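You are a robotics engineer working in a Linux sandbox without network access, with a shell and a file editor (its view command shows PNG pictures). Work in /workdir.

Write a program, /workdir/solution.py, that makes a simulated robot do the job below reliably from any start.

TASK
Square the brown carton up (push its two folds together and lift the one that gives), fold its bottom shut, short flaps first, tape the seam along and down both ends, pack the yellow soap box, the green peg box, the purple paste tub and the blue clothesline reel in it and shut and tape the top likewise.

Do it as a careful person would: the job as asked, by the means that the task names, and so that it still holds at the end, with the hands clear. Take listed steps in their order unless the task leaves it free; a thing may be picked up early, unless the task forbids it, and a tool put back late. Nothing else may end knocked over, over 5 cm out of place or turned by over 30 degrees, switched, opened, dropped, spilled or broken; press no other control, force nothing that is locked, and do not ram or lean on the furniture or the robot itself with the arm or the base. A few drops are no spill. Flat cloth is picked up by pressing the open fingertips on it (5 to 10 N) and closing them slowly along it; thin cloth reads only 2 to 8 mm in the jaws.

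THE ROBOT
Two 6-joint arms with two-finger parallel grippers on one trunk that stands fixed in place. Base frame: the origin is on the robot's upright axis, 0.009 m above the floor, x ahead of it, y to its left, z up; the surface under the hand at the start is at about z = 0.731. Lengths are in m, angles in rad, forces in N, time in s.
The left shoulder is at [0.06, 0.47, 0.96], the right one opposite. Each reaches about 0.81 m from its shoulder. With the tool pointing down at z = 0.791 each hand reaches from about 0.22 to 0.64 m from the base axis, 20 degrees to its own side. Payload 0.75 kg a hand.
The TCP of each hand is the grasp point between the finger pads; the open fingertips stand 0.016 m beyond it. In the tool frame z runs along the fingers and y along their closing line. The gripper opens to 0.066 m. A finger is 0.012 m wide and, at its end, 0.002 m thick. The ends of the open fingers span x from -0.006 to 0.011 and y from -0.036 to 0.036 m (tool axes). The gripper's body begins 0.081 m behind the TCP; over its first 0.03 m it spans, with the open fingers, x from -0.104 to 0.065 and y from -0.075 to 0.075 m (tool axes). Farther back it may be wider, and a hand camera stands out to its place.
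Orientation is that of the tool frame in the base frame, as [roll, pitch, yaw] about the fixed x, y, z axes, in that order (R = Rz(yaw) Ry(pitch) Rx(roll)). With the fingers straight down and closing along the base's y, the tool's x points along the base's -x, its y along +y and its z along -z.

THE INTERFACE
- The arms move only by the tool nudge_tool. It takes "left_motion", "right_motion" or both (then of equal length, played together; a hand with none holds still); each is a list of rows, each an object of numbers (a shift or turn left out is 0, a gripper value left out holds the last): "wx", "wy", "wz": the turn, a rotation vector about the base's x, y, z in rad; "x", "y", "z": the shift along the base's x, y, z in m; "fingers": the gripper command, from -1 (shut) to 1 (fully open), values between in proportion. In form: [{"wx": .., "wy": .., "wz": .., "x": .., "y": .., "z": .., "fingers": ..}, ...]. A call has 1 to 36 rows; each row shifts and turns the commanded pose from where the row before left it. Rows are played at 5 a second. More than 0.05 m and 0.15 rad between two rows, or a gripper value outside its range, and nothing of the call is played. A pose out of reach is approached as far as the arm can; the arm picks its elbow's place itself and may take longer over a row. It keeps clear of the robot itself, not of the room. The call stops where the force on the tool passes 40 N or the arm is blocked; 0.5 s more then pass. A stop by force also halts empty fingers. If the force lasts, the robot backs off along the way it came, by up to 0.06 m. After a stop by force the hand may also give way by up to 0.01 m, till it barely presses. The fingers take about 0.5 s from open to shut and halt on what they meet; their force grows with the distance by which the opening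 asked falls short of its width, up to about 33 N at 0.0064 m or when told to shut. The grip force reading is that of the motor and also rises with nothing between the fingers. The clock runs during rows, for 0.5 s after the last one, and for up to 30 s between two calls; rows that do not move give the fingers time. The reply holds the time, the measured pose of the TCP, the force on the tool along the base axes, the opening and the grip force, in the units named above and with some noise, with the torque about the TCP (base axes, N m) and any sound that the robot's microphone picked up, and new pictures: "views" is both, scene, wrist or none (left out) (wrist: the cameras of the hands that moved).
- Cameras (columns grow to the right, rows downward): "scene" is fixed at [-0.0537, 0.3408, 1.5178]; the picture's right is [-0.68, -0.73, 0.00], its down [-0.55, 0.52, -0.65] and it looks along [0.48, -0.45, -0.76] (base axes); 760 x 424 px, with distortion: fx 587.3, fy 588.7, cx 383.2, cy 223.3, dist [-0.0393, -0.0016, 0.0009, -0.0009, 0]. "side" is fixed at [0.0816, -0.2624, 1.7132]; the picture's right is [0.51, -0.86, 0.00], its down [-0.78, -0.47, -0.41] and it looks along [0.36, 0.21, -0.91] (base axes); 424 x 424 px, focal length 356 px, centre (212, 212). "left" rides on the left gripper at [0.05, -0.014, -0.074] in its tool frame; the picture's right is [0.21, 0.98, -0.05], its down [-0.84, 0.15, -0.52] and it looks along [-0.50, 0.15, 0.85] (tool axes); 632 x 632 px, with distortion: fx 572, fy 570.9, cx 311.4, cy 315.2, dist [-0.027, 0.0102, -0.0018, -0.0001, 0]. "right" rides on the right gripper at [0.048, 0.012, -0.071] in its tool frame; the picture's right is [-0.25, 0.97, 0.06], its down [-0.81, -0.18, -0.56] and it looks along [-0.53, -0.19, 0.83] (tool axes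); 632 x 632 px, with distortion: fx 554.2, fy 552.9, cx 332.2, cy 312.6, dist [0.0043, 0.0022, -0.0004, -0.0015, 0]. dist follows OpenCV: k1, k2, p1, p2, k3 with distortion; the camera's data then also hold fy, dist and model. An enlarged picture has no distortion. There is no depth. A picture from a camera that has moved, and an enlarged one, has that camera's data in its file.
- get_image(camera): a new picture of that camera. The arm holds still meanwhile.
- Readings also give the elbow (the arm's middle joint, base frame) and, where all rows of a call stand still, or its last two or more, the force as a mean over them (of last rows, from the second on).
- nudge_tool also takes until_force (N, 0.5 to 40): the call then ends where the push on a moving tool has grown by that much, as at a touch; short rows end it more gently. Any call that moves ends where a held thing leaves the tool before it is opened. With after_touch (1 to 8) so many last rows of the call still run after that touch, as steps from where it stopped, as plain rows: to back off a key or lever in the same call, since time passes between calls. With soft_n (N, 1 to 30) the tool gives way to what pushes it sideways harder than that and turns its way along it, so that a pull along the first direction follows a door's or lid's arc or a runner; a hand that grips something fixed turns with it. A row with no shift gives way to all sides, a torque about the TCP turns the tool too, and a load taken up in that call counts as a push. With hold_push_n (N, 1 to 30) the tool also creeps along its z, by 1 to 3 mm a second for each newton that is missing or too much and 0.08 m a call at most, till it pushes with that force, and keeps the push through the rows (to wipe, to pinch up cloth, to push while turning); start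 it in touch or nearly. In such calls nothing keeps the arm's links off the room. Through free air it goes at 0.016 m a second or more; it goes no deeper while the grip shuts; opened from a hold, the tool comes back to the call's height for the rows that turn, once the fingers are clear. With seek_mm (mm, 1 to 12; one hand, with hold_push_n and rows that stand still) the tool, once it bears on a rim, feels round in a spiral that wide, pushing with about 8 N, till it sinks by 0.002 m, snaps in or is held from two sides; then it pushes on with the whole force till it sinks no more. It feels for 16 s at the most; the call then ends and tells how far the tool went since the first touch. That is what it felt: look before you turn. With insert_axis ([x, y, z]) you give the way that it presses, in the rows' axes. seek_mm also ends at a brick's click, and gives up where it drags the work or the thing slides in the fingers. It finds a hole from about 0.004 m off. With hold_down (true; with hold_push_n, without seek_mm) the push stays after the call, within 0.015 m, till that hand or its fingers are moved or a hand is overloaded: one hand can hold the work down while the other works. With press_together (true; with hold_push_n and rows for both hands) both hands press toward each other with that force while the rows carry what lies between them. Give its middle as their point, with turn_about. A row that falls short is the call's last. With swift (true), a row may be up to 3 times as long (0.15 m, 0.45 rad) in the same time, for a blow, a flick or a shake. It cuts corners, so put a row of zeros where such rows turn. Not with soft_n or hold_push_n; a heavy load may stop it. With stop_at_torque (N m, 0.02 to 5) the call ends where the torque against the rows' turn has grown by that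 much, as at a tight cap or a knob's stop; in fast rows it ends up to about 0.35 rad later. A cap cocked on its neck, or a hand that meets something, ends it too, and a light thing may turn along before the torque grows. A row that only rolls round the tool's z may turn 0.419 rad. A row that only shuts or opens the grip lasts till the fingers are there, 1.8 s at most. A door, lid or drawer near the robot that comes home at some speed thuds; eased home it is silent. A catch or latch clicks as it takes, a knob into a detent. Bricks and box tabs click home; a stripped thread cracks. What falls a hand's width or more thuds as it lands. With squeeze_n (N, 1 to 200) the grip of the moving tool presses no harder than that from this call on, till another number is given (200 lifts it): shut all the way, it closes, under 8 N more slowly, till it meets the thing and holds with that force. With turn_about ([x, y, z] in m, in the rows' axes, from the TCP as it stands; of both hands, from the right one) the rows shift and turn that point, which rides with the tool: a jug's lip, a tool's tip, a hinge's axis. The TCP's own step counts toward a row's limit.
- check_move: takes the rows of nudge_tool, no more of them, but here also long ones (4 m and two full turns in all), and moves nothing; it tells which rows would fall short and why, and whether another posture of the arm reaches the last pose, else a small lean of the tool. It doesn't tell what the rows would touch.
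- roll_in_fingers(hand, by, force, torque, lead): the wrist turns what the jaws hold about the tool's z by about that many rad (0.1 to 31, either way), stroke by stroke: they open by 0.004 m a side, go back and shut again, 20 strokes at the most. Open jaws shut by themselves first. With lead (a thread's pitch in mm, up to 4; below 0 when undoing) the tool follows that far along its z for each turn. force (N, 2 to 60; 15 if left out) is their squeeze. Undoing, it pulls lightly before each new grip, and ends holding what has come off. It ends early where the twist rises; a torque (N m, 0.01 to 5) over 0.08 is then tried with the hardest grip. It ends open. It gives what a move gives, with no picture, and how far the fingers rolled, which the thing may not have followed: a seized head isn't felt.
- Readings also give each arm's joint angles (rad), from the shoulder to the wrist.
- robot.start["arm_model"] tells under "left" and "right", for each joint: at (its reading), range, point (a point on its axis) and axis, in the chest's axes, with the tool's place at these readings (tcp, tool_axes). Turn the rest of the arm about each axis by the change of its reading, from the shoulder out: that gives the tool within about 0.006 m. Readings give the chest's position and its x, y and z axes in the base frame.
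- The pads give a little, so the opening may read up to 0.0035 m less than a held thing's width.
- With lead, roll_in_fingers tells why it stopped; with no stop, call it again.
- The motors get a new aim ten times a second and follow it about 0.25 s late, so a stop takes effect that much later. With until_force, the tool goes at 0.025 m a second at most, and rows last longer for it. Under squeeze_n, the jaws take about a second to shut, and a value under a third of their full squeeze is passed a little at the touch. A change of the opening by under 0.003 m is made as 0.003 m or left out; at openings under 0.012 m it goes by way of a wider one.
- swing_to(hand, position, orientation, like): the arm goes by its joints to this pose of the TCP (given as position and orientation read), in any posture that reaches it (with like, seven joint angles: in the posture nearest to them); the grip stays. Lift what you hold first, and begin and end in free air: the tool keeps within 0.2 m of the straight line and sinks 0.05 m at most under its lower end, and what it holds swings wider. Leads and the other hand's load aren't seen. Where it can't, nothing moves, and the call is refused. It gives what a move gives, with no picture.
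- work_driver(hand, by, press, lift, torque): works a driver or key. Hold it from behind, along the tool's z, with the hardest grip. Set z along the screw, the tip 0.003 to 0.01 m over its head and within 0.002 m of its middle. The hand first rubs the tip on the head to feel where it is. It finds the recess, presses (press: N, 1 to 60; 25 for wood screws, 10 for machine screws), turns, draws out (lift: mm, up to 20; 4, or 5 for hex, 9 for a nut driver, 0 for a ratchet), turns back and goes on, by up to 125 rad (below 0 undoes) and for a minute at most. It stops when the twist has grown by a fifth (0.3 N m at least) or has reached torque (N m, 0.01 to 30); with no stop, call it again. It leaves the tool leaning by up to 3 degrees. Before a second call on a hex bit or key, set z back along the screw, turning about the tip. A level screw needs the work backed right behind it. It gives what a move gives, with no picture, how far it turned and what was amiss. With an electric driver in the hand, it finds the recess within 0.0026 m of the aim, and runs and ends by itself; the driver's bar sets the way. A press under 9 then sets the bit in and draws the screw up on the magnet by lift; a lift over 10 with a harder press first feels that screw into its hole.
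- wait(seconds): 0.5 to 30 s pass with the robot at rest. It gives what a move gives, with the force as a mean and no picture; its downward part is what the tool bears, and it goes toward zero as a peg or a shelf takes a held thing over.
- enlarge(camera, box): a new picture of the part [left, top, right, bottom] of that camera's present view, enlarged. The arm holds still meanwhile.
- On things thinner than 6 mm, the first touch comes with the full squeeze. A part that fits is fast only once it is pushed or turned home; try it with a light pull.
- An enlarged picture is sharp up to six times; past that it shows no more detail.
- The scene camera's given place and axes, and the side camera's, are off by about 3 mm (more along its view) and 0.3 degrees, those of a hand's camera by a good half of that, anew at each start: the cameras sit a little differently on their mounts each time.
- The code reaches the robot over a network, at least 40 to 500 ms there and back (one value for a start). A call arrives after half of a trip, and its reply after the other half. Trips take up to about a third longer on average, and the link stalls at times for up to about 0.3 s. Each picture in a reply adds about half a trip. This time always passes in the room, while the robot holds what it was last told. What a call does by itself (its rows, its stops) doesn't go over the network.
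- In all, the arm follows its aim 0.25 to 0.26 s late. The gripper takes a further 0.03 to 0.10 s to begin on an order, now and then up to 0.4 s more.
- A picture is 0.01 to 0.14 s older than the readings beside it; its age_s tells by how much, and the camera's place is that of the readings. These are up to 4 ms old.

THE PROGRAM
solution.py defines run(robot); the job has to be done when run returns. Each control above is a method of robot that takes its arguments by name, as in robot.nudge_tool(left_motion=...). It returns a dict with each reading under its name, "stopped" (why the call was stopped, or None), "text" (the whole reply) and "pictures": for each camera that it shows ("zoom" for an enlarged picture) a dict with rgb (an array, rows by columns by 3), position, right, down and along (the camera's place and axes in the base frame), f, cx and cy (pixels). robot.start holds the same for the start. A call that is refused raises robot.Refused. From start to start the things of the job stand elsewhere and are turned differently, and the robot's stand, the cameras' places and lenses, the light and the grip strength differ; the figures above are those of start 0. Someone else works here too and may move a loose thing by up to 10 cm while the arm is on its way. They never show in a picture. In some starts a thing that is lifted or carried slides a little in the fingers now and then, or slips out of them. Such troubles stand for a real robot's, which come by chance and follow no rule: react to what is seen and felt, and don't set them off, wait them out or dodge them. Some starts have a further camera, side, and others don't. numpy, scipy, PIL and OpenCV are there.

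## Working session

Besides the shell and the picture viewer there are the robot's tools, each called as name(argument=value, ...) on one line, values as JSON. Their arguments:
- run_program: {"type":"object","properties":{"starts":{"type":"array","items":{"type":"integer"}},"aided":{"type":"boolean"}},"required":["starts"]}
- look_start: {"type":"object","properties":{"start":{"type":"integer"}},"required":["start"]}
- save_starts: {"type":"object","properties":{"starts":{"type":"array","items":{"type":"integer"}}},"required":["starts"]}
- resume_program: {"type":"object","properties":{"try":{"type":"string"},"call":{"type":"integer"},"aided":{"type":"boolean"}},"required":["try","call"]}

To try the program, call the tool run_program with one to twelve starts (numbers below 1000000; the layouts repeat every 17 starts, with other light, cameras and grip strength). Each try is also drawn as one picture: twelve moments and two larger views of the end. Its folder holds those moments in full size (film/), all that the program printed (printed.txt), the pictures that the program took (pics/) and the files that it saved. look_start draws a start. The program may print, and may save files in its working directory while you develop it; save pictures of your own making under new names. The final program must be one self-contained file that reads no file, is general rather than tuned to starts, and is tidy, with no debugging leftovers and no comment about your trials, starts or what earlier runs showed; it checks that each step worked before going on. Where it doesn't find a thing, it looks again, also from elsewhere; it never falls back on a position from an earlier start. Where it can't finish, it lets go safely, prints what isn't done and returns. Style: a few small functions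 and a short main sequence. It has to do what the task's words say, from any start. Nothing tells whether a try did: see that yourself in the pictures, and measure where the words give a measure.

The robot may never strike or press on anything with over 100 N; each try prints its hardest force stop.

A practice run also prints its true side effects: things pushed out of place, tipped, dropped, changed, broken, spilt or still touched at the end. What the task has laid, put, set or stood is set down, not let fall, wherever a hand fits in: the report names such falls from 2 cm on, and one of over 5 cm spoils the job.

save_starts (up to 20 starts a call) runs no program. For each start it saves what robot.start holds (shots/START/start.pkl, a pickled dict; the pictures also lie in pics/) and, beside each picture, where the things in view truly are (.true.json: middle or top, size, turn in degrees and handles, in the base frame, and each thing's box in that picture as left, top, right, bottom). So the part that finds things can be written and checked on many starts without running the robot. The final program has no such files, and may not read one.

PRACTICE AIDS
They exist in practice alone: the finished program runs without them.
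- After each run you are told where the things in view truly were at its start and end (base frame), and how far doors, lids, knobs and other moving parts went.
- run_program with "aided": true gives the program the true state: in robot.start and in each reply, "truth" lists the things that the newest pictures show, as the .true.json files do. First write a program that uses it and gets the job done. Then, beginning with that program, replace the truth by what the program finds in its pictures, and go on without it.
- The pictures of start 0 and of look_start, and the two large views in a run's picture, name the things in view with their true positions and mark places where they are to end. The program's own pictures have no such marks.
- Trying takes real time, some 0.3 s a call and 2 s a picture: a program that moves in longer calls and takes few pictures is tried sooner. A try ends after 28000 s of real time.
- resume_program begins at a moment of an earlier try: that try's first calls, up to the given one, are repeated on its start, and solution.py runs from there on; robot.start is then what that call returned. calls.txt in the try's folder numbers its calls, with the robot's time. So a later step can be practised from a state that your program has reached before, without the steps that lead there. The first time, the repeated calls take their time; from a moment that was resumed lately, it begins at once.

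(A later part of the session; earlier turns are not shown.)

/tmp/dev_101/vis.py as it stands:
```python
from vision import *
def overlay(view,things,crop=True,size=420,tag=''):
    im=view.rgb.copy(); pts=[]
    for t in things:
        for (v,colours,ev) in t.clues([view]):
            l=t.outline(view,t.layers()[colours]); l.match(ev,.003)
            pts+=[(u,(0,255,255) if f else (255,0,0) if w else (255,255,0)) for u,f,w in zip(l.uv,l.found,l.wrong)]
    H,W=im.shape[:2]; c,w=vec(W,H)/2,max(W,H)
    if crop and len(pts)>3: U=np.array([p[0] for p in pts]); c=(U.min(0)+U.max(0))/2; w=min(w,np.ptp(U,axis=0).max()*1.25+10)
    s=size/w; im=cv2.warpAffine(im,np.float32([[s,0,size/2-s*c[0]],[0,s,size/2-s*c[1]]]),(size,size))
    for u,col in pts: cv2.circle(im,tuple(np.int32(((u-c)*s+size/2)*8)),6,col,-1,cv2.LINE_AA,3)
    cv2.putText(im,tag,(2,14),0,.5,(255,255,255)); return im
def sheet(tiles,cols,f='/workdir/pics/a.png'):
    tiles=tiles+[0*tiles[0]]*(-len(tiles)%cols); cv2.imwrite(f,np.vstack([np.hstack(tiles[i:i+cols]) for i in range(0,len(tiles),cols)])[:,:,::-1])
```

```bash
cd /workdir && cat dev/core.py
```

```text
from contextlib import suppress
from functools import partial
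from itertools import product

import cv2
import numpy as np
from numpy.linalg import inv, norm
from scipy import ndimage
from scipy.spatial.transform import Rotation

# ---------------------------------------------------------------- geometry

X, Y, Z = np.eye(3)
NONE = np.zeros(3)
HANDS = ('left', 'right')


class Failed(Exception):
    """A step could not be done or did not work."""


def vec(*values):
    return np.array(values, float)


def unit(v):
    return np.asarray(v, float) / norm(v, axis=-1, keepdims=True)


def shorten(v, length):
    return v * length / max(length, norm(v))


def rot(axis, degrees):
    return Rotation.from_rotvec(unit(axis) * np.radians(degrees)).as_matrix()


def rotvec(R):
    return Rotation.from_matrix(R).as_rotvec()


def pose(p=(0, 0, 0), R=np.eye(3)):
    """4 x 4 transforms from positions and rotations."""
    T = np.zeros(np.broadcast_shapes(np.shape(p)[:-1], np.shape(R)[:-2]) + (4, 4))
    T[..., :3, :3], T[..., :3, 3], T[..., 3, 3] = R, p, 1
    return T


def place(T, points):
    return np.asarray(points, float) @ T[:3, :3].T + T[:3, 3]


def aim(azimuth, down, roll=0):
    """Tool axes with the fingers toward `azimuth` and `down` degrees below level; at roll 0 its x is underneath."""
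    return rot(Z, azimuth) @ rot(Y, 90 + down) @ rot(Z, roll)


def tip_at(p, R):
    """The tool pose that has the fingertips at p."""
    return pose(np.asarray(p, float) - .016 * R[:, 2], R)


def heading(T):
    return np.degrees(np.arctan2(-T[0, 1], T[1, 1]))


def level(T, height):
    """The upright pose over or under T at the given height."""
    return pose((*T[:2, 3], height), rot(Z, heading(T)))


def blend(A, B, s):
    """Poses at the fractions s of the straight way from A to B."""
    s = np.asarray(s, float)[:, None]
    turn = Rotation.from_rotvec(s * rotvec(B[:3, :3] @ A[:3, :3].T)).as_matrix()
    return pose(A[:3, 3] + s * (B[:3, 3] - A[:3, 3]), turn @ A[:3, :3])


def block(T, low, high):
    """An obstacle: the box between two corners, given in the frame T."""
    return T @ pose((vec(*low) + high) / 2), (vec(*high) - low) / 2


def block_distance(points, blocks):
    """Signed distance from each point to the nearest block; one with only a radius and a half height is a cylinder."""
    best = np.full(points.shape[:-1], 1.)
    for T, half in blocks:
        d = np.abs((points - T[:3, 3]) @ T[:3, :3])
        d = (d if len(half) == 3 else np.stack([norm(d[..., :2], axis=-1), d[..., 2]], -1)) - half
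        best = np.minimum(best, norm(np.maximum(d, 0), axis=-1) + np.minimum(d.max(-1), 0))
    return best


# ---------------------------------------------------------------- arms

UPPER, FORE, HAND, CRANK = .3058, .3, .1998, .1966
LIMITS = np.array([[-3., -1.78, .12, -3., -1.79, -3.], [3., 1.19, 3.05, 3., 2.15, 3.]])
FRICTION = vec(.005, .0085, .0085, .0016, .0025, .004)
SOFTNESS = vec(.0125, .006, .006, .0125, .0125, .035)
PALM = np.array([[x, y, -.098, .021] for x in (-.012, .012) for y in (-.056, -.02, .02, .056)]
                + [[x, y, -.09, .012] for x in (-.018, .018) for y in (-.068, .068)]
                + [[-.092, 0, -.112, .033], [-.05, 0, -.125, .025], [0, 0, -.135, .038], [0, 0, -.17, .036]])
FINGER = np.array([[0, .002, .011, .005], [0, .005, -.002, .009], [0, .007, -.02, .014],
                   [-.015, .009, -.043, .016], [.015, .009, -.043, .016], [0, .008, -.068, .02]])


def turn_about(axis, angles):
    return Rotation.from_rotvec(np.reshape(angles, (-1, 1)) * axis).as_matrix().reshape(np.shape(angles) + (3, 3))


class Arm:
    """Kinematics, droop and outline of one arm, and where it was last sent."""

    def __init__(self, name):
        self.name = name
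        self.side = 1 if name == 'left' else -1
        self.shoulder = vec(.06, .47 * self.side, .96)
        self.signs = vec(-self.side, 1, 1, -self.side, 1, -self.side)
        self.q = self.sent = self.sure = self.holds_seam = None
        self.offset, self.lead = np.zeros(6), np.zeros(6)
        self.opening, self.push, self.push_at = .066, NONE, .016 * Z
        self.load, self.mass, self.mass_at = np.zeros((0, 4)), 0., NONE

    def links(self, q):
        """Tool pose, elbow and wrist at the joint angles q."""
        base = turn_about(Z, q[..., 0])
        elbow = self.shoulder + UPPER * (base @ turn_about(Y, q[..., 1] + CRANK))[..., 2]
        fore = base @ turn_about(Y, q[..., 1] + q[..., 2])
        wrist = elbow + FORE * fore[..., 2]
        R = fore @ turn_about(Z, q[..., 3]) @ turn_about(Y, q[..., 4]) @ turn_about(Z, q[..., 5])
        return pose(wrist + HAND * R[..., 2], R), elbow, wrist

    def tool(self, q=None):
        return self.links(self.q if q is None else q)[0]

    def postures(self, T):
        """Both wrist postures for each tool pose; NaN where it is out of reach."""
        d = T[..., :3, 3] - HAND * T[..., :3, 2] - self.shoulder
        r = norm(d, axis=-1)
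        near = np.clip(r, .1, UPPER + FORE - .004)
        waist, slope = np.arctan2(d[..., 1], d[..., 0]), np.arccos(d[..., 2] / r)
        upper = slope - np.arccos((UPPER ** 2 + near ** 2 - FORE ** 2) / (2 * UPPER * near)) - CRANK
        fore = slope + np.arccos((FORE ** 2 + near ** 2 - UPPER ** 2) / (2 * FORE * near))
        M = np.swapaxes(turn_about(Z, waist) @ turn_about(Y, fore), -1, -2) @ T[..., :3, :3]
        bend = np.where(r == near, np.arccos(np.clip(M[..., 2, 2], -1, 1)), np.nan)
        return np.stack([np.stack([waist, upper, fore - upper, np.arctan2(s * M[..., 1, 2], s * M[..., 0, 2]), s * bend,
                                   np.arctan2(s * M[..., 2, 1], -s * M[..., 2, 0])], -1) for s in (1, -1)], -2)

    def trace(self, poses, q):
        """The joint path that follows the poses without a jump from q on, or None."""
        options = self.postures(poses)
        if np.isnan(options).any():
            return None
        path = []
        for pair in options:
            steps = (pair - q + np.pi) % (2 * np.pi) - np.pi
            q = q + steps[np.argmin(np.abs(steps).sum(1))]
            path.append(q)
        path = np.array(path)
        return path if (path > LIMITS[0]).all() and (path < LIMITS[1]).all() else None

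    def droop(self, q):
        """How far the soft joints yield to the weight of the arm and its load, and to its push."""
        T, elbow, wrist = self.links(q + 1e-5 * np.eye(7, 6))
        own = .027 * elbow[:, 2] + .033 * wrist[:, 2] + .007 * T[:, 2, 2]
        work = 9.81 * self.mass * T[:, 2] @ np.r_[self.mass_at, 1] + T[:, :3] @ np.r_[self.push_at, 1] @ self.push
        return ((own[6] - own[:6]) + SOFTNESS * (work[6] - work[:6])) / 1e-5

    def give(self):
        """The matrix of how far the point of push yields to a newton."""
        points = self.tool(self.q + 1e-5 * np.eye(7, 6))[:, :3] @ np.r_[self.push_at, 1]
        J = (points[:6] - points[6]).T / 1e-5
        return J * SOFTNESS @ J.T

    def strain(self, q):
        """The torque with which the load's weight would swivel it between the pads."""
        R = self.tool(q)[..., :3, :3]
        return 9.81 * self.mass * R[..., 2, :] @ np.cross(Y, self.mass_at - .01 * Z)

    def balls(self, q, opening=None):
        """Centres and radii of balls that cover the fingers, the hand, its load and the arm."""
        half = (self.opening if opening is None else opening) / 2
        fingers = [(FINGER + [0, half, 0, 0]) * [1, s, 1, 1] for s in (1, -1)]
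        local = np.vstack(fingers + [PALM, [[.052, -.013 * self.side, -.078, .016]], self.load])
        T, elbow, wrist = self.links(np.atleast_2d(q))
        centres = np.einsum('nij,kj->nki', T[:, :3, :3], local[:, :3]) + T[:, None, :3, 3]
        s = np.linspace(0, 1, 7)[:, None]
        limbs = [wrist[:, None] * (1 - s) + elbow[:, None] * s, elbow[:, None] * (1 - s[1:]) + self.shoulder * s[1:]]
        return np.concatenate([centres] + limbs, 1), np.r_[local[:, 3], np.full(11, .04), .06, .08]


def apart(a, b):
    """Least distance between two sets of balls at each point of a path."""
    return (norm(a[0][:, :, None] - b[0][:, None], axis=-1) - a[1][:, None] - b[1]).min((1, 2))


def gap(balls, blocks, other=None):
    """Least clearance, at each point of a path, from the blocks, from the own upper arm and from other balls."""
    centres, radii = balls
    own = apart((centres[:, :-13], radii[:-13]), (centres[:, -5::2], radii[-5::2])) - .04
    least = np.minimum((block_distance(centres, blocks) - radii).min(1), own)
    return least if other is None else np.minimum(least, apart(balls, other) - .01)


def fine(strokes):
    """Cuts the hands' equally long lists of poses into short steps; also gives the indices of the corners."""
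    out = {hand: [poses[0][None]] for hand, poses in strokes.items()}
    corners = [0]
    for i in range(1, len(next(iter(strokes.values())))):
        size = max(max(norm(s[i][:3, 3] - s[i - 1][:3, 3]) / .012,
                       norm(rotvec(s[i][:3, :3] @ s[i - 1][:3, :3].T)) / .06) for s in strokes.values())
        n = int(size) + 1
        for hand, s in strokes.items():
            out[hand].append(blend(s[i - 1], s[i], np.arange(1, n + 1) / n))
        corners.append(corners[-1] + n)
    return {hand: np.concatenate(parts) for hand, parts in out.items()}, corners


class Motion:
    """Plans and plays the motions of both arms."""

    def __init__(self, robot):
        self.robot = robot
        self.reply, self.heard = robot.start, ''
        self.arms = {hand: Arm(hand) for hand in HANDS}
        self.random = np.random.default_rng(0)
        for hand in HANDS:
            self.resync(hand)

    def call(self, name, **arguments):
        reply = getattr(self.robot, name)(**arguments)
        if 'left_position' in reply:
            self.reply = reply
        self.heard += str(reply.get('heard', ''))
        return reply

    def rest(self, seconds):
        for _ in range(seconds // 20):
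            self.call('wait', seconds=20)

    def reading(self, hand):
        return pose(self.reply[hand + '_position'], Rotation.from_euler('xyz', self.reply[hand + '_orientation']).as_matrix())

    def joints(self, hand):
        """The true joint angles: the readings corrected by the motors' offsets."""
        arm = self.arms[hand]
        return np.delete(self.reply[hand + '_joint angles'], 2) * arm.signs + arm.offset

    def measured(self, hand):
        return self.arms[hand].tool(self.joints(hand))

    def force(self, hand):
        return vec(*self.reply[hand + '_ft_force'])

    def width(self, hand):
        return self.reply[hand + '_grip_width']

    def tool(self, hand):
        return self.arms[hand].tool()

    def other(self, hand):
        arm = self.arms[HANDS[hand == 'left']]
        return arm.balls(arm.q)

    def resync(self, hand):
        """After a stop the arm's command is what holds it where it was measured."""
        arm = self.arms[hand]
        arm.q, arm.lead, arm.push = self.joints(hand), np.zeros(6), NONE
        arm.sent, arm.sure = arm.tool(arm.q - arm.offset - arm.droop(arm.q)), False

    def swing(self, hand, q):
        """Sends an arm in free air outright to a nearby posture. False if that was refused or stopped."""
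        arm = self.arms[hand]
        motors = q - arm.offset - arm.droop(q)
        T = arm.tool(motors)
        try:
            reply = self.call('swing_to', hand=hand, position=T[:3, 3].tolist(),
                              orientation=Rotation.from_matrix(T[:3, :3]).as_euler('xyz').tolist(),
                              like=np.insert(motors * arm.signs, 2, 0).tolist())
        except self.robot.Refused:
            return False
        arm.q, arm.sent, arm.lead, arm.sure = q, T, np.zeros(6), True
        if reply['stopped']:
            self.resync(hand)
        return arm.sure

    def play(self, paths, corners=None, speed=.2, grip=None, push=None, **options):
        """Plays equally long joint paths, leading them by the joints' droop and friction. False if it was stopped."""
        cost = 1e-6
        for hand, path in paths.items():
            T = self.arms[hand].tool(path)
            turn = norm(rotvec(T[1:, :3, :3] @ np.swapaxes(T[:-1, :3, :3], 1, 2)), axis=1)
            shift = norm(np.diff(T[:, :3, 3], axis=0), axis=1)
            cost = np.maximum(cost, np.max([shift / min(speed / 5, .034), turn / min(speed * 1.2, .1),
                                            np.abs(np.diff(path, axis=0)).max(1) / .12], 0))
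        pushes = {hand: (self.arms[hand].push, (push or {}).get(hand, self.arms[hand].push)) for hand in paths}
        cost = np.maximum(cost, max(norm(b - a) for a, b in pushes.values()) / 2.5 / len(cost))
        clock = np.r_[0, np.cumsum(cost)]
        marks = clock[[0, -1] if corners is None else corners]
        ticks = np.concatenate([np.linspace(a, b, int(b - a) + 2)[1:] for a, b in zip(marks, marks[1:])])
        for part in np.array_split(ticks, (len(ticks) + 35) // 36):
            rows = {hand + '_motion': [] for hand in paths}
            for (hand, path), tick in product(paths.items(), part):
                self.arms[hand].push = np.average(pushes[hand], 0, (clock[-1] - tick, tick))
                q = np.array([np.interp(tick, clock, joint) for joint in path.T])
                rows[hand + '_motion'].append(self.row(hand, q, (grip or {}).get(hand)))
            reply = self.call('nudge_tool', **rows, **options)
            if reply['stopped'] or 'out of reach' in reply['text']:
                for hand in paths:
                    self.resync(hand)
                if 'left the tool' in reply['text'] and any(self.arms[hand].mass for hand in paths):
                    raise Failed('a thing has slipped out of the fingers')
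                return False
        return True

    def row(self, hand, q, opening):
        """The row of nudge_tool that takes the arm on to q."""
        arm = self.arms[hand]
        arm.lead = np.clip(arm.lead + .7 * (q - arm.q), -FRICTION, FRICTION)
        T = arm.tool(q - arm.offset - arm.droop(q) + arm.lead)
        shift, turn = shorten(T[:3, 3] - arm.sent[:3, 3], .049), shorten(rotvec(T[:3, :3] @ arm.sent[:3, :3].T), .149)
        row = dict(zip(('x', 'y', 'z', 'wx', 'wy', 'wz'), map(float, np.r_[shift, turn])))
        arm.q, arm.sent = q, pose(arm.sent[:3, 3] + shift, Rotation.from_rotvec(turn).as_matrix() @ arm.sent[:3, :3])
        if opening is not None:
            arm.opening, row['fingers'] = opening, float(np.clip(opening / .033 - 1, -1, 1))
        return row

    def move(self, strokes, speed=.12, **options):
        """Straight moves through the given poses, both hands in step. False if it was stopped."""
        count = max(map(len, strokes.values()))
        poses, corners = fine({hand: [self.tool(hand), *s] + [s[-1]] * (count - len(s)) for hand, s in strokes.items()})
        paths = {hand: self.arms[hand].trace(poses[hand], self.arms[hand].q) for hand in poses}
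        if any(path is None for path in paths.values()):
            raise Failed('a pose is out of reach')
        return self.play(paths, corners, speed, **options)

    def press(self, push, **options):
        """Changes the forces with which the hands push where they stand."""
        return self.move({hand: [self.tool(hand)] for hand in push}, push=push, **options)

    def leave(self, hand, T, *shifts):
        """Ends a hand's push and moves it away by the shifts, which are given in the axes of T."""
        if self.arms[hand].push.any():
            self.press({hand: NONE})
        self.arms[hand].holds_seam = False
        self.move({hand: [pose(T[:3, :3] @ shift) @ self.tool(hand) for shift in shifts]})

    def lag(self, hand):
        """From where the point of push is to where it should be."""
        at = self.arms[hand].push_at
        return place(self.tool(hand), at) - place(self.measured(hand), at)

    def follow(self, strokes, limit=8., speed=.06, bear=NONE, **options):
        """Moves pose by pose with the force `bear`, and across it with a limited push that makes up for the lag."""
        across = np.eye(3) - np.outer(bear, bear) / max(bear @ bear, 1e-9)
        for i in range(max(map(len, strokes.values()))):
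            push = {}
            for hand in strokes:
                arm = self.arms[hand]
                more = np.linalg.solve(arm.give() + .0012 * np.eye(3), across @ self.lag(hand))
                push[hand] = bear + shorten(across @ (arm.push + more), limit)
            if not self.move({hand: [s[min(i, len(s) - 1)]] for hand, s in strokes.items()}, speed, push=push, **options):
                return False
        return True

    def settle(self, hand):
        """Creeps against the joints' friction till the fingertips truly are as high as they should be."""
        height = place(self.tool(hand), .016 * Z)[2]
        for _ in range(16):
            error = height - place(self.measured(hand), .016 * Z)[2]
            print(f'{error * 1e3:.1f}', end=' ')  # dev
            if abs(error) < .0005:
                return
            self.move({hand: [pose(np.copysign(max(.6 * abs(error), .0008), error) * Z) @ self.tool(hand)]})

    def grip(self, openings, **options):
        rows = {hand + '_motion': [self.row(hand, self.arms[hand].q, w) for _ in range(3)] for hand, w in openings.items()}
        if self.call('nudge_tool', **rows, **options)['stopped']:
            for hand in openings:
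                self.arms[hand].sure = False

    def choose(self, hand, candidates, blocks, opening=None, other=None, enough=.025, from_here=False):
        """Of (cost, stroke) pairs, the stroke that the arm follows best; gives its cost, poses and joint path."""
        arm, best = self.arms[hand], (np.inf, None, None)
        for cost, stroke in sorted(candidates, key=lambda c: c[0]):
            if cost >= best[0]:
                break
            poses = fine({hand: [arm.tool()] * from_here + stroke})[0][hand]
            for q in [arm.q] if from_here else arm.postures(poses[0]):
                path = arm.trace(poses, q)
                if path is None:
                    continue
                total = (cost + 20 * max(0, .15 - np.min([path - LIMITS[0], LIMITS[1] - path]))
                         + 4 * max(0, np.abs(np.diff(path, axis=0)).max(initial=0) - .2) + .05 * np.abs(q - arm.q).max()
                         + 20 * max(0, .3 - np.abs(path[:, 4]).min())
                         + np.interp(norm(arm.links(path)[2] - arm.shoulder, axis=1).max(), (.58, .592, .602), (0, 1.2, 5)))
                if total < best[0]:
                    total += 200 * max(0, enough - gap(arm.balls(path, opening), blocks, other).min())
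                if total < best[0]:
                    best = total, stroke, path
        return best

    def swept(self, hand, poses):
        """The balls that an arm fills on its way through the poses."""
        arm = self.arms[hand]
        path = arm.trace(fine({hand: [arm.tool()] + poses})[0][hand], arm.q)
        centres, radii = arm.balls(arm.q if path is None else path[::3])
        return centres.reshape(1, -1, 3), np.tile(radii, len(centres)) - .01

    def route(self, hand, goal, blocks):
        """A joint path to the posture `goal` that keeps clear of the blocks and the other arm and spares the grip."""
        arm, other = self.arms[hand], self.other(hand)
        ends = np.array([arm.q, goal])
        spare, strains = gap(arm.balls(ends), blocks, other), np.r_[-.13, .13, arm.strain(ends)]

        def line(a, b):
            return np.linspace(a, b, int(np.max(np.abs(b - a) / vec(.03, .03, .04, .08, .08, .1))) + 2)

        def free(a, b):
            path = line(a, b)
            if np.ptp(np.r_[strains, arm.strain(path)]) > np.ptp(strains) + .01:
                return False
            away = np.abs((path[:, None] - ends) * vec(1, 1, 1, .4, .4, .4)).max(2)
            needed = np.minimum(.03, (spare - .003 + .06 * away).min(1))
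            return all((gap(arm.balls(path[k::4]), blocks, other) > needed[k::4]).all() for k in (0, 2, 1, 3) if k < len(path))

        trees = [[(arm.q,)], [(goal,)]]
        chain = (arm.q, goal) if free(arm.q, goal) else None
        for attempt in range(1500):
            if chain:
                return np.concatenate([line(a, b) for a, b in zip(chain, chain[1:])])
            grown, far = trees[attempt % 2], trees[1 - attempt % 2]
            q = ends[0] + np.repeat(self.random.random(2), 3) * (ends[1] - ends[0]) - vec(0, .3, .1, 0, 0, 0)
            q = np.clip(q + self.random.normal(size=6) * vec(.2, .2, .2, .3, .4, .3) * min(2.5, .5 + attempt / 80), *LIMITS)
            branch = min(grown, key=lambda b: norm(b[-1] - q) + .3 * len(b))
            q = next((p for p in (q, (q + 2 * branch[-1]) / 3) if free(branch[-1], p)), None)
            if q is not None:
                grown.append(branch + (q,))
                twig = min(far, key=lambda b: norm(b[-1] - q))
                if free(q, twig[-1]):
                    chain = (grown[-1] + twig[::-1])[::-1 if attempt % 2 else 1]
        raise Failed(f'the {hand} arm finds no free way')

    def travel(self, hand, goal, blocks, speed=.2):
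        """Takes the arm through free air to the posture `goal`; it swings by its joints where the wrist is straight."""
        arm = self.arms[hand]

        def cover(part):
            if abs(part[0, 4]) < .15 and all(self.swing(hand, q) for q in part[::-8][::-1]):
                return True
            return self.play({hand: np.vstack([arm.q, part[np.abs(part - arm.q).sum(1).argmin():]])}, speed=speed)

        for _ in range(3):
            path = self.route(hand, goal, blocks)
            parts = np.split(path, np.flatnonzero(np.diff(np.abs(path[:, 4]) < .15)) + 1)
            if all(map(cover, parts)) and np.abs(self.joints(hand) - goal).max() < .8:
                if not arm.sure:
                    self.swing(hand, goal)
                return
            self.resync(hand)
        raise Failed(f'the {hand} arm does not get to its place')
```

```bash
cd /workdir && cat runs/110_start33/log.txt | cut -c1-200 | head -150
```

```text
   344 held(41 -1 -10)a34 w22 gun q0.74 (408 -507)-163 err (3 -0 -1)(-1 1 -3)
   352 held(41 -1 -9)a38 w22 gun q0.81 (361 -531)13 err (2 2 -2)(3 -4 -2)
   361 look gun q0.89 (338 -539)17 err (4 1 1)(5 -2 1)
   place gun [ 326. -677.] 1 2.0 [0.  0.5 0.8]
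   368 found 0.88 up[0. 1.] gun q0.38 (339 -539)18 err (5 1 -0)(5 -1 -0)
   373 found 0.89 up[0. 1.] gun q0.49 (338 -539)18 err (4 1 0)(3 0 0)
   costs 1.2484191285767285 0.5387329644359427
   379 look gun q0.92 (338 -538)17 err (4 2 2)(5 -1 2)
   390 held(43 -1 -7)a33 w22 gun q0.85 (375 -525)16 err (3 2 -1)(2 -4 -1)
   396 held(45 -3 -8)a31 w22 gun q0.76 (409 -482)-166 err (4 -2 -0)(-1 3 1)
   399 look carton q0.97 (337 -226)16 err (2 -1 1) r(-0 0 -0) -2/-2 90/90 90/90 90/90 94/94
[401] rip 6N-6t1    403 roller (0 -135 -38) true (-2 -138 -43) e127 sw1 ln-2 a32 tw1 rl1 w22.1 F[ 5.2  6.5 -2. ]
[405] rip 6N-5t1    407 roller (0 -135 -6) true (-2 -138 -12) e128 sw0 ln-1 a32 tw2 rl1 w22.1 F[ 6.7  7.5 -2.9]
   412 look carton q0.97 (337 -226)16 err (2 -1 1) r(-0 0 -0) -2/-2 89/90 90/90 89/90 94/94
   416 held(42 -2 -9)a32 w22 gun q0.70 (383 -399)-164 err (2 -1 -2)(-0 1 -2)
5N4t0 7N5t0 [421] rip 7N6t0 [422] rip 9N2t0 [423] rip 9N3t0 [424] rip 9N3t0    426 roller (3 -27 12) true (-2 -24 14) e91 sw0 ln1 a31 tw0 rl-1 w21.8 F[ 4.2  1.  -9.4]
   431 look carton q0.99 (339 -227)17 err (3 -2 -0) r(-0 0 1) -3/-2 90/90 90/90 88/90 94/94
   435 held(41 -4 -9)a31 w22 gun q0.84 (355 -286)-165 err (2 -1 -1)(0 -1 -1)
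[436] rip 5N2t0 [437] rip 6N2t0 [438] rip 6N2t0 [439] rip 6N2t0 6N2t0    442 roller (1 99 12) true (-2 100 14) e90 sw3 ln0 a31 tw-0 rl1 w21.8 F[ 3.9  1.4 -2.4]
   448 held(41 -2 -11)a30 w22 gun q0.81 (318 -158)-164 err (2 -1 -1)(-4 2 -4)
   451 look carton q0.97 (338 -226)16 err (3 -2 0) r(-0 0 0) -3/-2 90/90 90/90 88/90 94/94
[457] rip 6N-6t2 [458] rip 6N-6t5 [459] rip 6N-6t7    461 roller (-0 123 -38) true (-15 136 -50) e26 sw-3 ln3 a26 tw-6 rl-3 w23.5 F[ 1.2 -6.5 -1. ]
[465] snap    468 held(42 -4 -10)a34 w22 gun q0.76 (288 -59)-164 err (2 -2 -2)(3 -0 -2)
   473 held(46 -0 -10)a39 w22 gun q0.64 (361 -682)2 err (6 3 4)(-3 -10 -2)
   482 look gun q0.90 (334 -676)1 err (4 1 2)(5 -3 2)
   490 look carton q0.98 (339 -226)16 err (3 -1 0) r(0 -0 -0) -2/-2 89/90 90/90 89/90 93/94
   tint 70 70 68 70 68 68 68 69 69 70 69 69 70 71 69 68 69 69 70 55 55 61 88 88 88
== 494 done: taping the bottom
```

View /workdir/runs/110_start33/film.png

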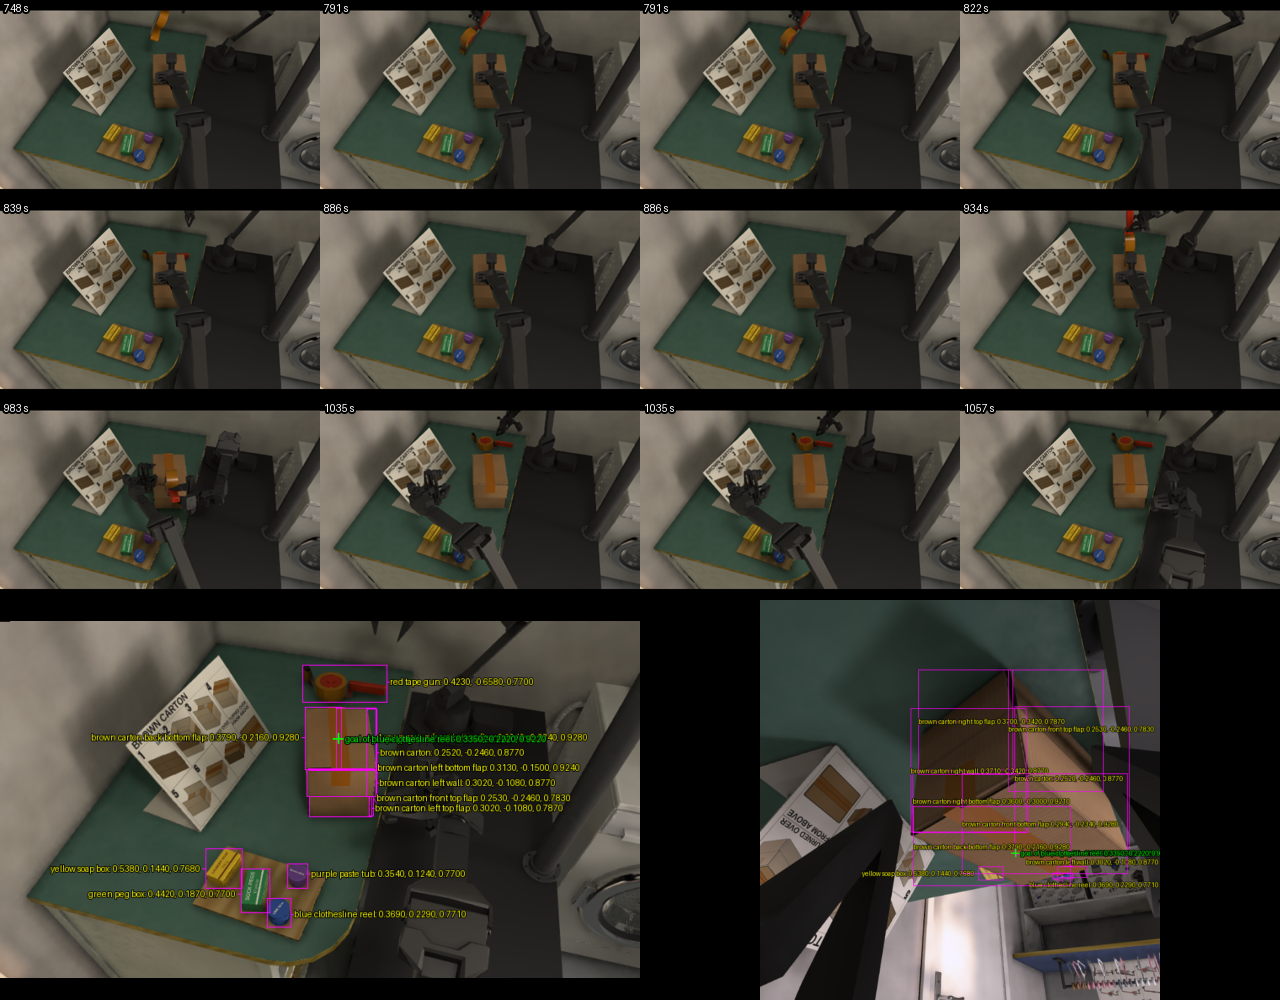

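```bash
cd /workdir && sed -n 335,345p runs/098_start33/calls.txt | cut -c1-220; echo; head -5 runs/109_start33/calls.txt | cut -c1-200; sed -n 338,343p runs/109_start33/calls.txt | cut -c1-200; echo; sed -n 338,343p runs/110_start33/calls.txt | cut -c1-200; head -3 runs/110_start33/calls.txt | cut -c1-200; cat dev/log.py
```

```text
335 746.9 s enlarge
336 747.3 s enlarge
337 747.7 s get_image
338 748.1 s get_image
339 754.4 s nudge_tool
340 755.8 s nudge_tool
341 757.1 s nudge_tool
342 758.5 s nudge_tool
343 760.4 s nudge_tool
344 762.0 s nudge_tool
345 763.5 s nudge_tool

1 4.4 s nudge_tool
2 5.4 s swing_to
3 5.7 s get_image
4 6.1 s get_image
5 6.5 s get_image
338 748.1 s get_image
339 754.4 s nudge_tool
340 755.4 s nudge_tool
341 756.7 s nudge_tool
342 758.2 s nudge_tool
343 759.7 s nudge_tool

338 748.1 s get_image
339 753.9 s nudge_tool
340 754.8 s nudge_tool
341 756.2 s nudge_tool
342 756.5 s enlarge
343 756.9 s enlarge
1 4.4 s nudge_tool
2 5.4 s swing_to
3 5.7 s get_image
"""debug wrapper round Bench"""
import traceback,sys,pickle,os,glob,copy
from vis import *
np.set_printoptions(precision=3,suppress=True,linewidth=220)
NAMES={'soap box':'yellow soap box','peg box':'green peg box','paste tub':'purple paste tub','clothesline reel':'blue clothesline reel','gun':'red tape gun','board':'goods board','leaflet':'carton leaflet'}
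def yaw(T): return np.degrees(np.arctan2(-T[0,1],T[1,1]))
def mm(v): return '('+' '.join(f'{x*1e3:.0f}' for x in v)+')'
def deg(v): return mm(np.degrees(v)/1e3)
_fit=Thing.fit
def fit(t,views,*a,**k): t.before=(t.T,t.form,t.grip,a[:2]); t.q=_fit(t,views,*a,**k); LAST[:]=views; return t.q
VERB=0; DUMP=1; os.makedirs('/tmp/dump',exist_ok=True); Arm.holds_seam=property(lambda a:a.__dict__.get('hs',a.push[2]==-10),lambda a,v:a.__dict__.update(hs=v)); Thing.astray=False; Thing.hand=Thing.grip=Thing.home=Thing.backdrop=None; View.blocks={}; Thing.fit=fit; LAST=[]
class Log(Bench):
    heard=''
    def __init__(s,robot):
        s.n=s.moved=0; s.T={}; s.tiles=[]; s.upd(robot.start); Bench.__init__(s,robot)
    def upd(s,r):
        for t in r.get('truth') or []: s.T[t.get('name','carton leaflet')]=dict(t,n=s.n)
    def call(s,name,**k):
        r=Bench.call(s,name,**k); s.n+=1; s.upd(r)
        if name not in('get_image','enlarge'): s.moved=s.n
        known=('stops so far','t:','left_','right_','chest','left joints allow','right joints allow')
        ex=[l for l in r['text'].split('\n') if l and not l.startswith(known)] if name not in('get_image','enlarge') else []
        if ex: print(f'[{s.n}]',' / '.join(e.split('; the commanded')[0][:150] for e in ex).replace('heard: ',''),end=' ' if len(ex)==1 and 'heard' in ex[0] else '\n')
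        return r
    def err(s,name):
        th=s.things[name]; t=s.T.get(NAMES.get(name,'brown carton'))
        if not t: return '?'
        if name=='carton': K,f=s.true_carton(); return mm(th.T[:3,3]-K[:3,3])+f" r{deg(rotvec(th.T[:3,:3]@K[:3,:3].T))} "+' '.join(f'{a:.0f}/{b:.0f}' for a,b in zip(th.form,f))
        if name=='gun': a,b=th.T[:3,3]-t['handles'][0],place(th.T,(.0935,.0167,0))-t['centre']; return mm(a)+mm(a+(b-a)*2.5)
        c=np.vstack(sum(th.shape(*th.form).values(),[])); p=place(th.T,(c.min(0)+c.max(0))/2)
        return mm(p-t['centre'])+f" {(yaw(th.T)-t['yaw']+45)%90-45:.0f} "+(mm(np.sort(np.ptp(c,axis=0))-np.sort(t['size'])) if len(th.form) else '')
    def true_carton(s):
        nm=max(t['n'] for k,t in s.T.items() if k.startswith('brown'))
        T={k[13:]:t for k,t in s.T.items() if k.startswith('brown') and t['n']>=s.moved}
        a=s.a=next((180-T[k]['now'] if k[0]=='b' else T[k]['now'] for k in('back wall','left wall','right wall') if k in T),getattr(s,'a',2))
        d=.17*vec(0,-np.cos(np.radians(a)),np.sin(np.radians(a))); mid=dict(front=-d/2,back=d/2,left=.12*Y,right=-.12*Y); A=[];B=[]
        for w,c in mid.items():
            for e,sg in(('top',1),('bottom',-1)):
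                k=f'{w} {e} flap'
                if k in T: A.append(c+X*sg*(.0505 if w in('front','back') else .0465)); B.append(T[k]['pivot'])
        if '' in T: A.append(-d/2-.002*Z); B.append(T['']['centre'])
        if len(A)<3: return np.eye(4),np.zeros(5)
        A=np.array(A);B=np.array(B); R=Rotation.align_vectors(B-B.mean(0),A-A.mean(0))[0].as_matrix(); M=pose(B.mean(0)-R@A.mean(0),R)
        up=R[2,0]>.7; K=M@pose(R=rot(Y,90 if up else -90))@pose(.0505*Z)
        return K,[(a-90)*(-1 if up else 1)]+[T.get(f"{w} {'top' if up else 'bottom'} flap",{}).get('now',np.nan) for w in (('front','left','back','right') if up else ('back','left','front','right'))]
    def note(s,tag=''):
        s.call('get_image',camera=s.fixed[-1]); K,f=s.true_carton()
        print('  ',s.n,tag,mm(place(K,-.0505*Z)),f'y{yaw(K):.0f} t{deg(np.arcsin(K[2,:2]))}',*[f'{a:.0f}' for a in f],'lag',*[mm(rot(Z,-yaw(K))@s.lag(h)) for h in HANDS])
    def go(s,hand,c,*a,**k):
        r=Bench.go(s,hand,c,*a,**k)
        if VERB>0: i=[i for i,x in enumerate(c) if x[1] is r][0]; print('  ',s.n,'go',hand,i,'of',len(c),f'{c[i][0]:.1f}',deg(s.arms[hand].q))
        return r
    def play(s,paths,*a,**k):
        r=Bench.play(s,paths,*a,**k)
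        if VERB==3:
            if s.things['gun'].hand and s.arms['right'].push.any() and hasattr(s,'H') and place(inv(s.things['carton'].T)@s.tool('right')@inv(s.H),ROLLER)[1]>.11:
                s.roller(s.things['carton'].T); s.gunnote(); a=s.arms['right']; print('gaps',gap(a.balls(s.joints('right')),[],s.other('right')),gap(a.balls(s.joints('right')),s.room('carton')))
                sheet([overlay(v,[s.things['gun']],size=380,tag=f'{s.n} {v.camera}') for v in s.views(s.things['gun'])],3,f'g{s.n}.jpg')
        elif VERB>1 and 'gun' in s.things and s.things['gun'].hand: s.gunnote()
        elif VERB>1 and a and a[0] is not None: s.note(' '.join(h[0]+mm(s.force(h)/1e3) for h in paths))
        return r
    def gunnote(s):
        s.call('get_image',camera='right'); t=s.T['red tape gun']; H=s.measured('right'); h,c=place(inv(H),t['handles'][0]),place(inv(H),t['centre']); d=c-h; e=np.array(t['centre'])-t['handles'][0]
        print('  ',s.n,f"al{np.degrees(np.arctan2(d[2],d[0])):.0f} tw{np.degrees(np.arcsin(-d[1]/norm(d)))-10:.0f} el{np.degrees(np.arcsin(-e[2]/norm(e))):.0f} h{mm(h)} F{s.reply['right_finger_force']:.0f} w{s.width('right')*1e3:.1f}",mm(s.force('right')/1e3),'lag',mm(s.lag('right')),f"s{s.arms['right'].strain(s.arms['right'].q):.2f}")
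    def true_gun(s):
        from scipy.optimize import least_squares
        t=s.T['red tape gun']; G=s.measured('right')@inv(s.things['gun'].grip)
        def res(v):
            T=G@twist(v); y=np.radians(t['yaw'])
            return np.r_[(T[:3,3]-t['handles'][0])/3e-4,(place(T,(.0936,.0165,0))-t['centre'])/3e-4,(np.degrees(np.arccos(T[2,2]))-t['tilt'])/.3,(T[1,0]*np.cos(y)-T[0,0]*np.sin(y))/(.001+.005*norm(T[:2,0])),v[3]/.15]
        return G@twist(least_squares(res,np.zeros(6),x_scale=.01).x)
    def wrist_force(s,hand='right'):
        a=s.arms[hand]; p=a.tool(a.q+1e-5*np.eye(7,6))[:,:3]@np.r_[a.push_at,1]; J=(p[:6]-p[6])/1e-5
        return a.push+np.linalg.lstsq(np.vstack([J*(SOFTNESS/FRICTION)[:,None],np.eye(3)/30]),np.r_[(a.q-s.joints(hand))/FRICTION,NONE],rcond=None)[0]
    def roller(s,K):
        s.call('get_image',camera=s.fixed[-1]); s.call('get_image',camera='right'); K=s.true_carton()[0]; W=s.true_gun(); G=inv(K)@W; N=inv(K)@s.measured('right')@inv(s.H); H=inv(W)@s.measured('right'); d=np.degrees
        print('  ',s.n,'roller',mm(place(N,ROLLER)),'true',mm(place(G,ROLLER)),f"e{d(np.arctan2(-G[2,0],-G[1,0])):.0f} sw{d(-G[1,2]):.0f} ln{d(G[2,2]):.0f} a{d(np.arctan2(H[0,2],-H[2,2])):.0f} tw{d(H[0,1]*np.sign(H[1,1])):.0f} rl{d(H[2,1]*np.sign(H[1,1])):.0f} w{s.width('right')*1e3:.1f} F{np.round(s.wrist_force()@K[:3,:3],1)}")
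    def rolled(s,last):
        if last or VERB==-1: s.roller(0)
    def inside(s):
        K=s.true_carton()[0]; print('  ',*[k[:4]+mm(p)+f"t{t['tilt']}" for k in GOODS for t in [s.T[NAMES[k]]] for p in [place(inv(K),t['centre'])] if abs(p[1])<.13])
    def show(s,thing,tag):
        sheet([overlay(v,[thing],size=380,tag=f'{s.n} {v.camera}') for v in LAST[-4:]],4,f'look{s.n}.jpg')
        r=s.robot,s.first,s.reply; s.robot=s.first=None; s.reply={k:v for k,v in s.reply.items() if k!='pictures'}; DUMP and pickle.dump((s,thing,LAST),open(f'/tmp/dump/{os.path.basename(os.getcwd())}_{s.n}.pkl','wb')); s.robot,s.first,s.reply=r
        print('  ',s.n,tag,thing.name[:6],f'q{thing.q:.2f}',mm(thing.T[:2,3])+f'{yaw(thing.T):.0f}','err',s.err(thing.name))
    def look(s,thing,*a,**k):
        try: return Bench.look(s,thing,*a,**k)
        finally: s.show(thing,'look')
    def check_grip(s,thing,*a,**k):
        s.H=H=Bench.check_grip(s,thing,*a,**k); s.show(thing,f'held{mm(H[:3,3])}a{np.degrees(np.arctan2(H[0,2],-H[2,2])):.0f} w{s.width(thing.hand)*1e3:.0f}'); return H
    def failed(s,e):
        for f in (sys.stdout,s.out): print('!!',s.n,e,[f'{f.name}:{f.lineno}' for f in traceback.extract_tb(e.__traceback__)[1:]],file=f)
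    def save(s,stage):
        r=s.robot; s.robot=None; os.makedirs('st',exist_ok=True); pickle.dump((stage,s),open('st/'+'_'.join(f'{v:.4f}' for v in key(s.reply))+'.pkl','wb')); s.robot=r
def key(r): return np.r_[r['left_position'],r['right_position']]
def main(robot,stages,last=None,tries=3,verb=0,dump=None):
    global VERB; VERB=verb
    from job3 import attempt
    out=sys.stdout; sys.stdout=open('log.txt','w',1); Log.out=out
    first=0
    if dump:
        from job3 import let_go
        name,first=dump; b=pickle.load(open(f'/tmp/dump/{name}.pkl','rb'))[0]; b.first=pickle.load(open(glob.glob(f"/workdir/runs/{name.rsplit('_',1)[0]}/st/*.pkl")[0],'rb'))[1].first
        b.robot,b.reply=robot,robot.start; b.upd(robot.start)
        for t in b.things.values(): t.astray=bool(t.hand)
        for h,a in b.arms.items():
            if np.abs(b.joints(h)-a.q).max()>.15: b.resync(h)
        let_go(b)
    elif robot.start['t']>1:
        f=[f for f in sorted(glob.glob('/workdir/runs/*/st/*_*_*.pkl')) if np.abs(vec(*os.path.basename(f)[:-4].split('_'))-key(robot.start)).max()<.002][-1]; first,b=pickle.load(open(f,'rb')); b.robot=robot
    else: b=Log(robot)
    for i,(words,step) in list(enumerate(stages))[first:last]:
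        if attempt(b,step,tries): print('FAILED',b.n,words); print('FAILED',b.n,words,file=out); return
        b.save(i+1); print(f'== {b.n} done:',words)
        if i==0: print('  ',*[k[:3]+b.err(k)+f'q{t.q:.1f}' for k,t in b.things.items()])
Log.walls=[]
```

```bash
cd /workdir && cat dev/job3.py
```

```text
from job2 import *

# ---------------------------------------------------------------- packing

SLOTS = {'soap box': (-.048, .066), 'peg box': (.042, .06), 'paste tub': (.042, -.022), 'clothesline reel': (-.048, -.016)}


def grip_on(turn, tilt, pitch):
    """A grip across a good, in its frame: turned, tilted toward one finger and pitched about the closing line."""
    R = rot(Z, turn) @ rot(X, tilt) @ rot(Y, pitch) @ aim(0, 90)
    return tip_at(.008 * R[:, 2] * (1, 1, 0) + max(.015, .004 + .033 * abs(R[2, 1])) * Z, R)


def down_to(T, height=.07):
    return [pose(height * Z) @ T, T]


def turns_of(good):
    return range(0, 360, 180 if len(good.form) == 3 else 30)


def slot_of(bench, good):
    """Where a good is let go; it leans toward the middle, since only there the hand fits in."""
    x, y = SLOTS[good.name]
    return bench.things['carton'].T @ pose((x, y, -.085), rot(Y, -555 * x) @ rot(Z, 90))


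def packing_grips(bench, good):
    """The grips, with their costs, with which the right hand best reaches into the carton."""
    blocks = bench.room('carton', *GOODS) + list(bench.things['carton'].blocks(False))
    rated = [(abs(pitch) / 30 + bench.choose('right', [(0, down_to(slot_of(bench, good) @ grip_on(turn, 0, pitch), .21))],
                                             blocks, good.form[-2] + .012, None, .008)[0], turn, pitch)
             for turn, pitch in product((0, 180), (0, -15, 15, -22, 22))]
    return [(cost, grip_on(turn, 0, pitch)) for (cost, _, pitch), turn in product(sorted(rated)[:4], turns_of(good))]


def ground(bench, T):
    """The height of the board, of the carton's bottom or of the table under T."""
    return bench.table + max(height * (block_distance(level(T, bench.table)[:3, 3], bench.things[name].blocks()) < .004)
                             for name, height in (('board', .012), ('carton', .009)))


def is_packed(bench, good):
    corners = place(inv(bench.things['carton'].T), good.corners())
    return (np.abs(corners.mean(0)[:2]) < (.075, .11)).all() and corners[:, 2].max() < -.005


def find_good(bench, good):
    """Looks for a good that may have fallen, also onto its side, with the nearer hand first."""
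    def fitted(sizes):
        good.T, good.form = last, form[sizes]
        bench.discover(good, views, .3, range(0, 180, 15))
        good.T = level(good.T, ground(bench, good.T))
        return good.fit(views, ON_TABLE), good.T, good.form

    last, form = level(good.T, bench.table + .006), good.form
    faces = ([0, 1, 2], [0, 2, 1]) if 'box' in good.name else ([0, 1], [0, 1, 0])
    for (turn, down), hand in product(((0, 70), (35, 50)), HANDS[::1 if last[1, 3] > 0 else -1]):
        bench.watch(hand, good, turn, down=down)
        views = bench.views(good, False)
        sure, good.T, good.form = max(map(fitted, faces), key=lambda seen: seen[0])
        bench.show(good, f'found {sure:.2f}')  # dev
        if sure > SURE:
            return
        good.T, good.form = last, form
    raise Failed(f'the {good.name} is not to be seen')


def pick(bench, hand, good, grips):
    """Takes a good with the best of the grips."""
    stroke = bench.approach(hand, good, lambda: [(cost, down_to(good.T @ grip)) for cost, grip in grips], .066)
    good.home, good.astray = level(good.T, ground(bench, good.T)), True
    low = good.home @ inv(good.T) @ stroke[1]
    if not bench.follow({hand: [pose(.03 * Z) @ low, low, low]}, 2, .05) or norm(bench.lag(hand)) > .012:
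        raise Failed(f'the fingers do not get round the {good.name}')
    bench.grip({hand: 0}, squeeze_n=10)
    if abs(bench.width(hand) - good.form[-2]) > .01:
        raise Failed(f'the {good.name} is not between the fingers')
    bench.carry(hand, good, .1)
    bench.move({hand: stroke[:1]}, .08, push={hand: NONE})
    bench.check_grip(good)


def set_down(bench, good, T, height, turns=(0,)):
    """Lowers the held good from a height to the pose T and lets go."""
    hand, blocks = good.hand, bench.room('carton', *GOODS) + list(bench.things['carton'].blocks(False))
    strokes = [(0, down_to(T @ pose(R=rot(Z, turn)) @ good.grip, height)) for turn in turns]
    stroke = bench.choose(hand, strokes, blocks, bench.width(hand), None, .008)[1]
    if stroke is None:
        raise Failed(f'the {hand} hand cannot set the {good.name} down')
    goal = bench.go(hand, [(0, stroke)], enough=-1)[1] @ inv(good.grip)
    low = goal @ bench.check_grip(good)
    bench.follow({hand: [pose(z * Z) @ low for z in np.linspace(height, 0, int(height / .05) + 2)] + [low]}, 2, .08)
    bench.press({hand: NONE})
    bench.release(good, bench.width(hand) + .012, T[2, 3])
    bench.move({hand: [low @ pose(-.025 * Z), pose(height * Z) @ low @ pose(-.01 * Z)]}, .08)


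def fetching_grips(good):
    return [(abs(tilt) / 6 + abs(pitch) / 30, grip_on(turn, tilt, pitch))
            for turn, tilt, pitch in product(turns_of(good), (0, 12, -12, 22, -22), range(-45, 46, 15))]


def grip_cost(bench, hand, good, grips, T):
    """The cost of the best of the grips if the good stands at T."""
    return bench.rate(hand, [(cost, down_to(T @ grip)) for cost, grip in grips], .066, (good.name,), .003)


def hand_over(bench, good):
    """The left hand sets a good down where the right one can take it."""
    def costs(T):
        raised = T[2, 3] > bench.table
        yield bench.crowding(good, .008, but=('board',) * int(raised)) + 1000 * raised * block_distance(good.corners()[::2], board).max()
        yield grip_cost(bench, 'right', good, right_grips, T)
        yield grip_cost(bench, 'left', good, left_grips, T)

    def rated(grips, T):
        return sorted([(grip_cost(bench, 'left', good, [grip], T), grip[1]) for grip in grips], key=lambda g: g[0])

    board = list(bench.things['board'].blocks())
    left_grips, right_grips = rated(fetching_grips(good), good.T)[:8], packing_grips(bench, good)
    spot = bench.best_place(good, [(3 * np.hypot(x - .35, y), pose((x, y, bench.table + z), rot(Z, yaw))) for x, y, z, yaw in product(
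        np.arange(.28, .5, .04), np.arange(-.08, .13, .04), (0, .012), range(0, 360, 30))], costs)
    pick(bench, 'left', good, rated(left_grips, spot)[:1])
    set_down(bench, good, spot, .07)
    bench.watch('left', bench.things['carton'], 20, down=45, distance=.55)


def draw_near(bench, good):
    """Slides a good that is hard to take toward the left arm, after setting aside what is in its way."""
    def hard():
        print('   hard', good.name[:4], round(grip_cost(bench, 'left', good, fetching_grips(good), good.T), 1))  # dev
        return grip_cost(bench, 'left', good, fetching_grips(good), good.T) > 4

    for _ in range(3):
        middle, way = place(good.T, .018 * Z), .048 * unit((bench.arms['left'].shoulder - good.T[:3, 3]) * (1, 1, 0))
        for other in map(bench.things.get, GOODS):
            if other is not good and block_distance(middle + way, other.blocks()) < .04 and hard():
                hand_over(bench, other)
        if not hard():
            return
        bench.drag('left', good, place(inv(good.T), middle - way), middle + .2 * way, 0)


def put_in(bench, good):
    grips = packing_grips(bench, good)
    if grip_cost(bench, 'right', good, grips, good.T) > grips[0][0] + 1.5:
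        draw_near(bench, good)
        hand_over(bench, good)
    pick(bench, 'right', good, grips)
    see_carton(bench)
    set_down(bench, good, slot_of(bench, good), .21, turns_of(good))
    good.T = level(good.T, bench.table + .009)
    bench.watch('right', good, down=80, distance=.38)
    bench.look(good, spread=(.02, .02, .003, .05, .05, .1))
    bench.inside()  # dev


def pack(name, bench):
    """A good counts as astray from when it is first touched till it is seen in the carton."""
    for good in map(bench.things.get, GOODS):
        if good.astray:
            find_good(bench, good)
    good = bench.things[name]
    if not is_packed(bench, good):
        good.astray = True
        put_in(bench, good)
    if not is_packed(bench, good):
        raise Failed(f'the {name} is not in the carton')
    good.astray = False


# ---------------------------------------------------------------- the job

STEPS = [('finding the things', survey), ('squaring the carton up', square_up), ('standing it bottom up', stand_up),
         ('folding the bottom shut', fold_shut), ('taping the bottom', tape_bottom), ('turning the carton upright', turn_over),
         *[(f'packing the {name}', partial(pack, name)) for name in SLOTS],
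         ('folding the top shut', fold_shut), ('taping the top', tape_top)]


def let_go(bench):
    """Sets down what is held where it came from, and draws the hands back unless they hold the seam."""
    for thing in filter(lambda t: t.hand, bench.things.values()):
        with suppress(Failed):
            bench.press({thing.hand: NONE})
            bench.grip({thing.hand: 0})
            if thing.name in GOODS:
                bench.check_grip(thing)
                set_down(bench, thing, thing.home, .07)
            else:
                put_gun(bench, thing.home)
        if thing.hand and bench.width(thing.hand) < .012:
            bench.release(thing, .02, thing.home[2, 3])
    for arm in filter(lambda a: not a.holds_seam, bench.arms.values()):
        with suppress(Failed):
            if not arm.mass:
                bench.grip({arm.name: min(bench.width(arm.name) + .015, .066)}, squeeze_n=200)
            if gap(arm.balls(arm.q), bench.room()) < .02:
                bench.leave(arm.name, pose(), .02 * Z - .06 * arm.tool()[:3, 2])


def attempt(bench, step, tries=5):
    """Does a step, and again if it did not work; gives what went wrong at the last try, or None."""
    for _ in range(tries):
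        try:
            return step(bench)
        except (Failed, bench.robot.Refused) as error:
            trouble = error
            bench.failed(error)  # dev
            let_go(bench)
    return trouble


def run(robot):
    bench = Bench(robot)
    for i, (_, step) in enumerate(STEPS):
        trouble = attempt(bench, step)
        if trouble:
            bench.arms['left'].holds_seam = False
            let_go(bench)
            print(f'Stopped because {trouble}. Not done:', '; '.join(words for words, _ in STEPS[i:]))
            return
```

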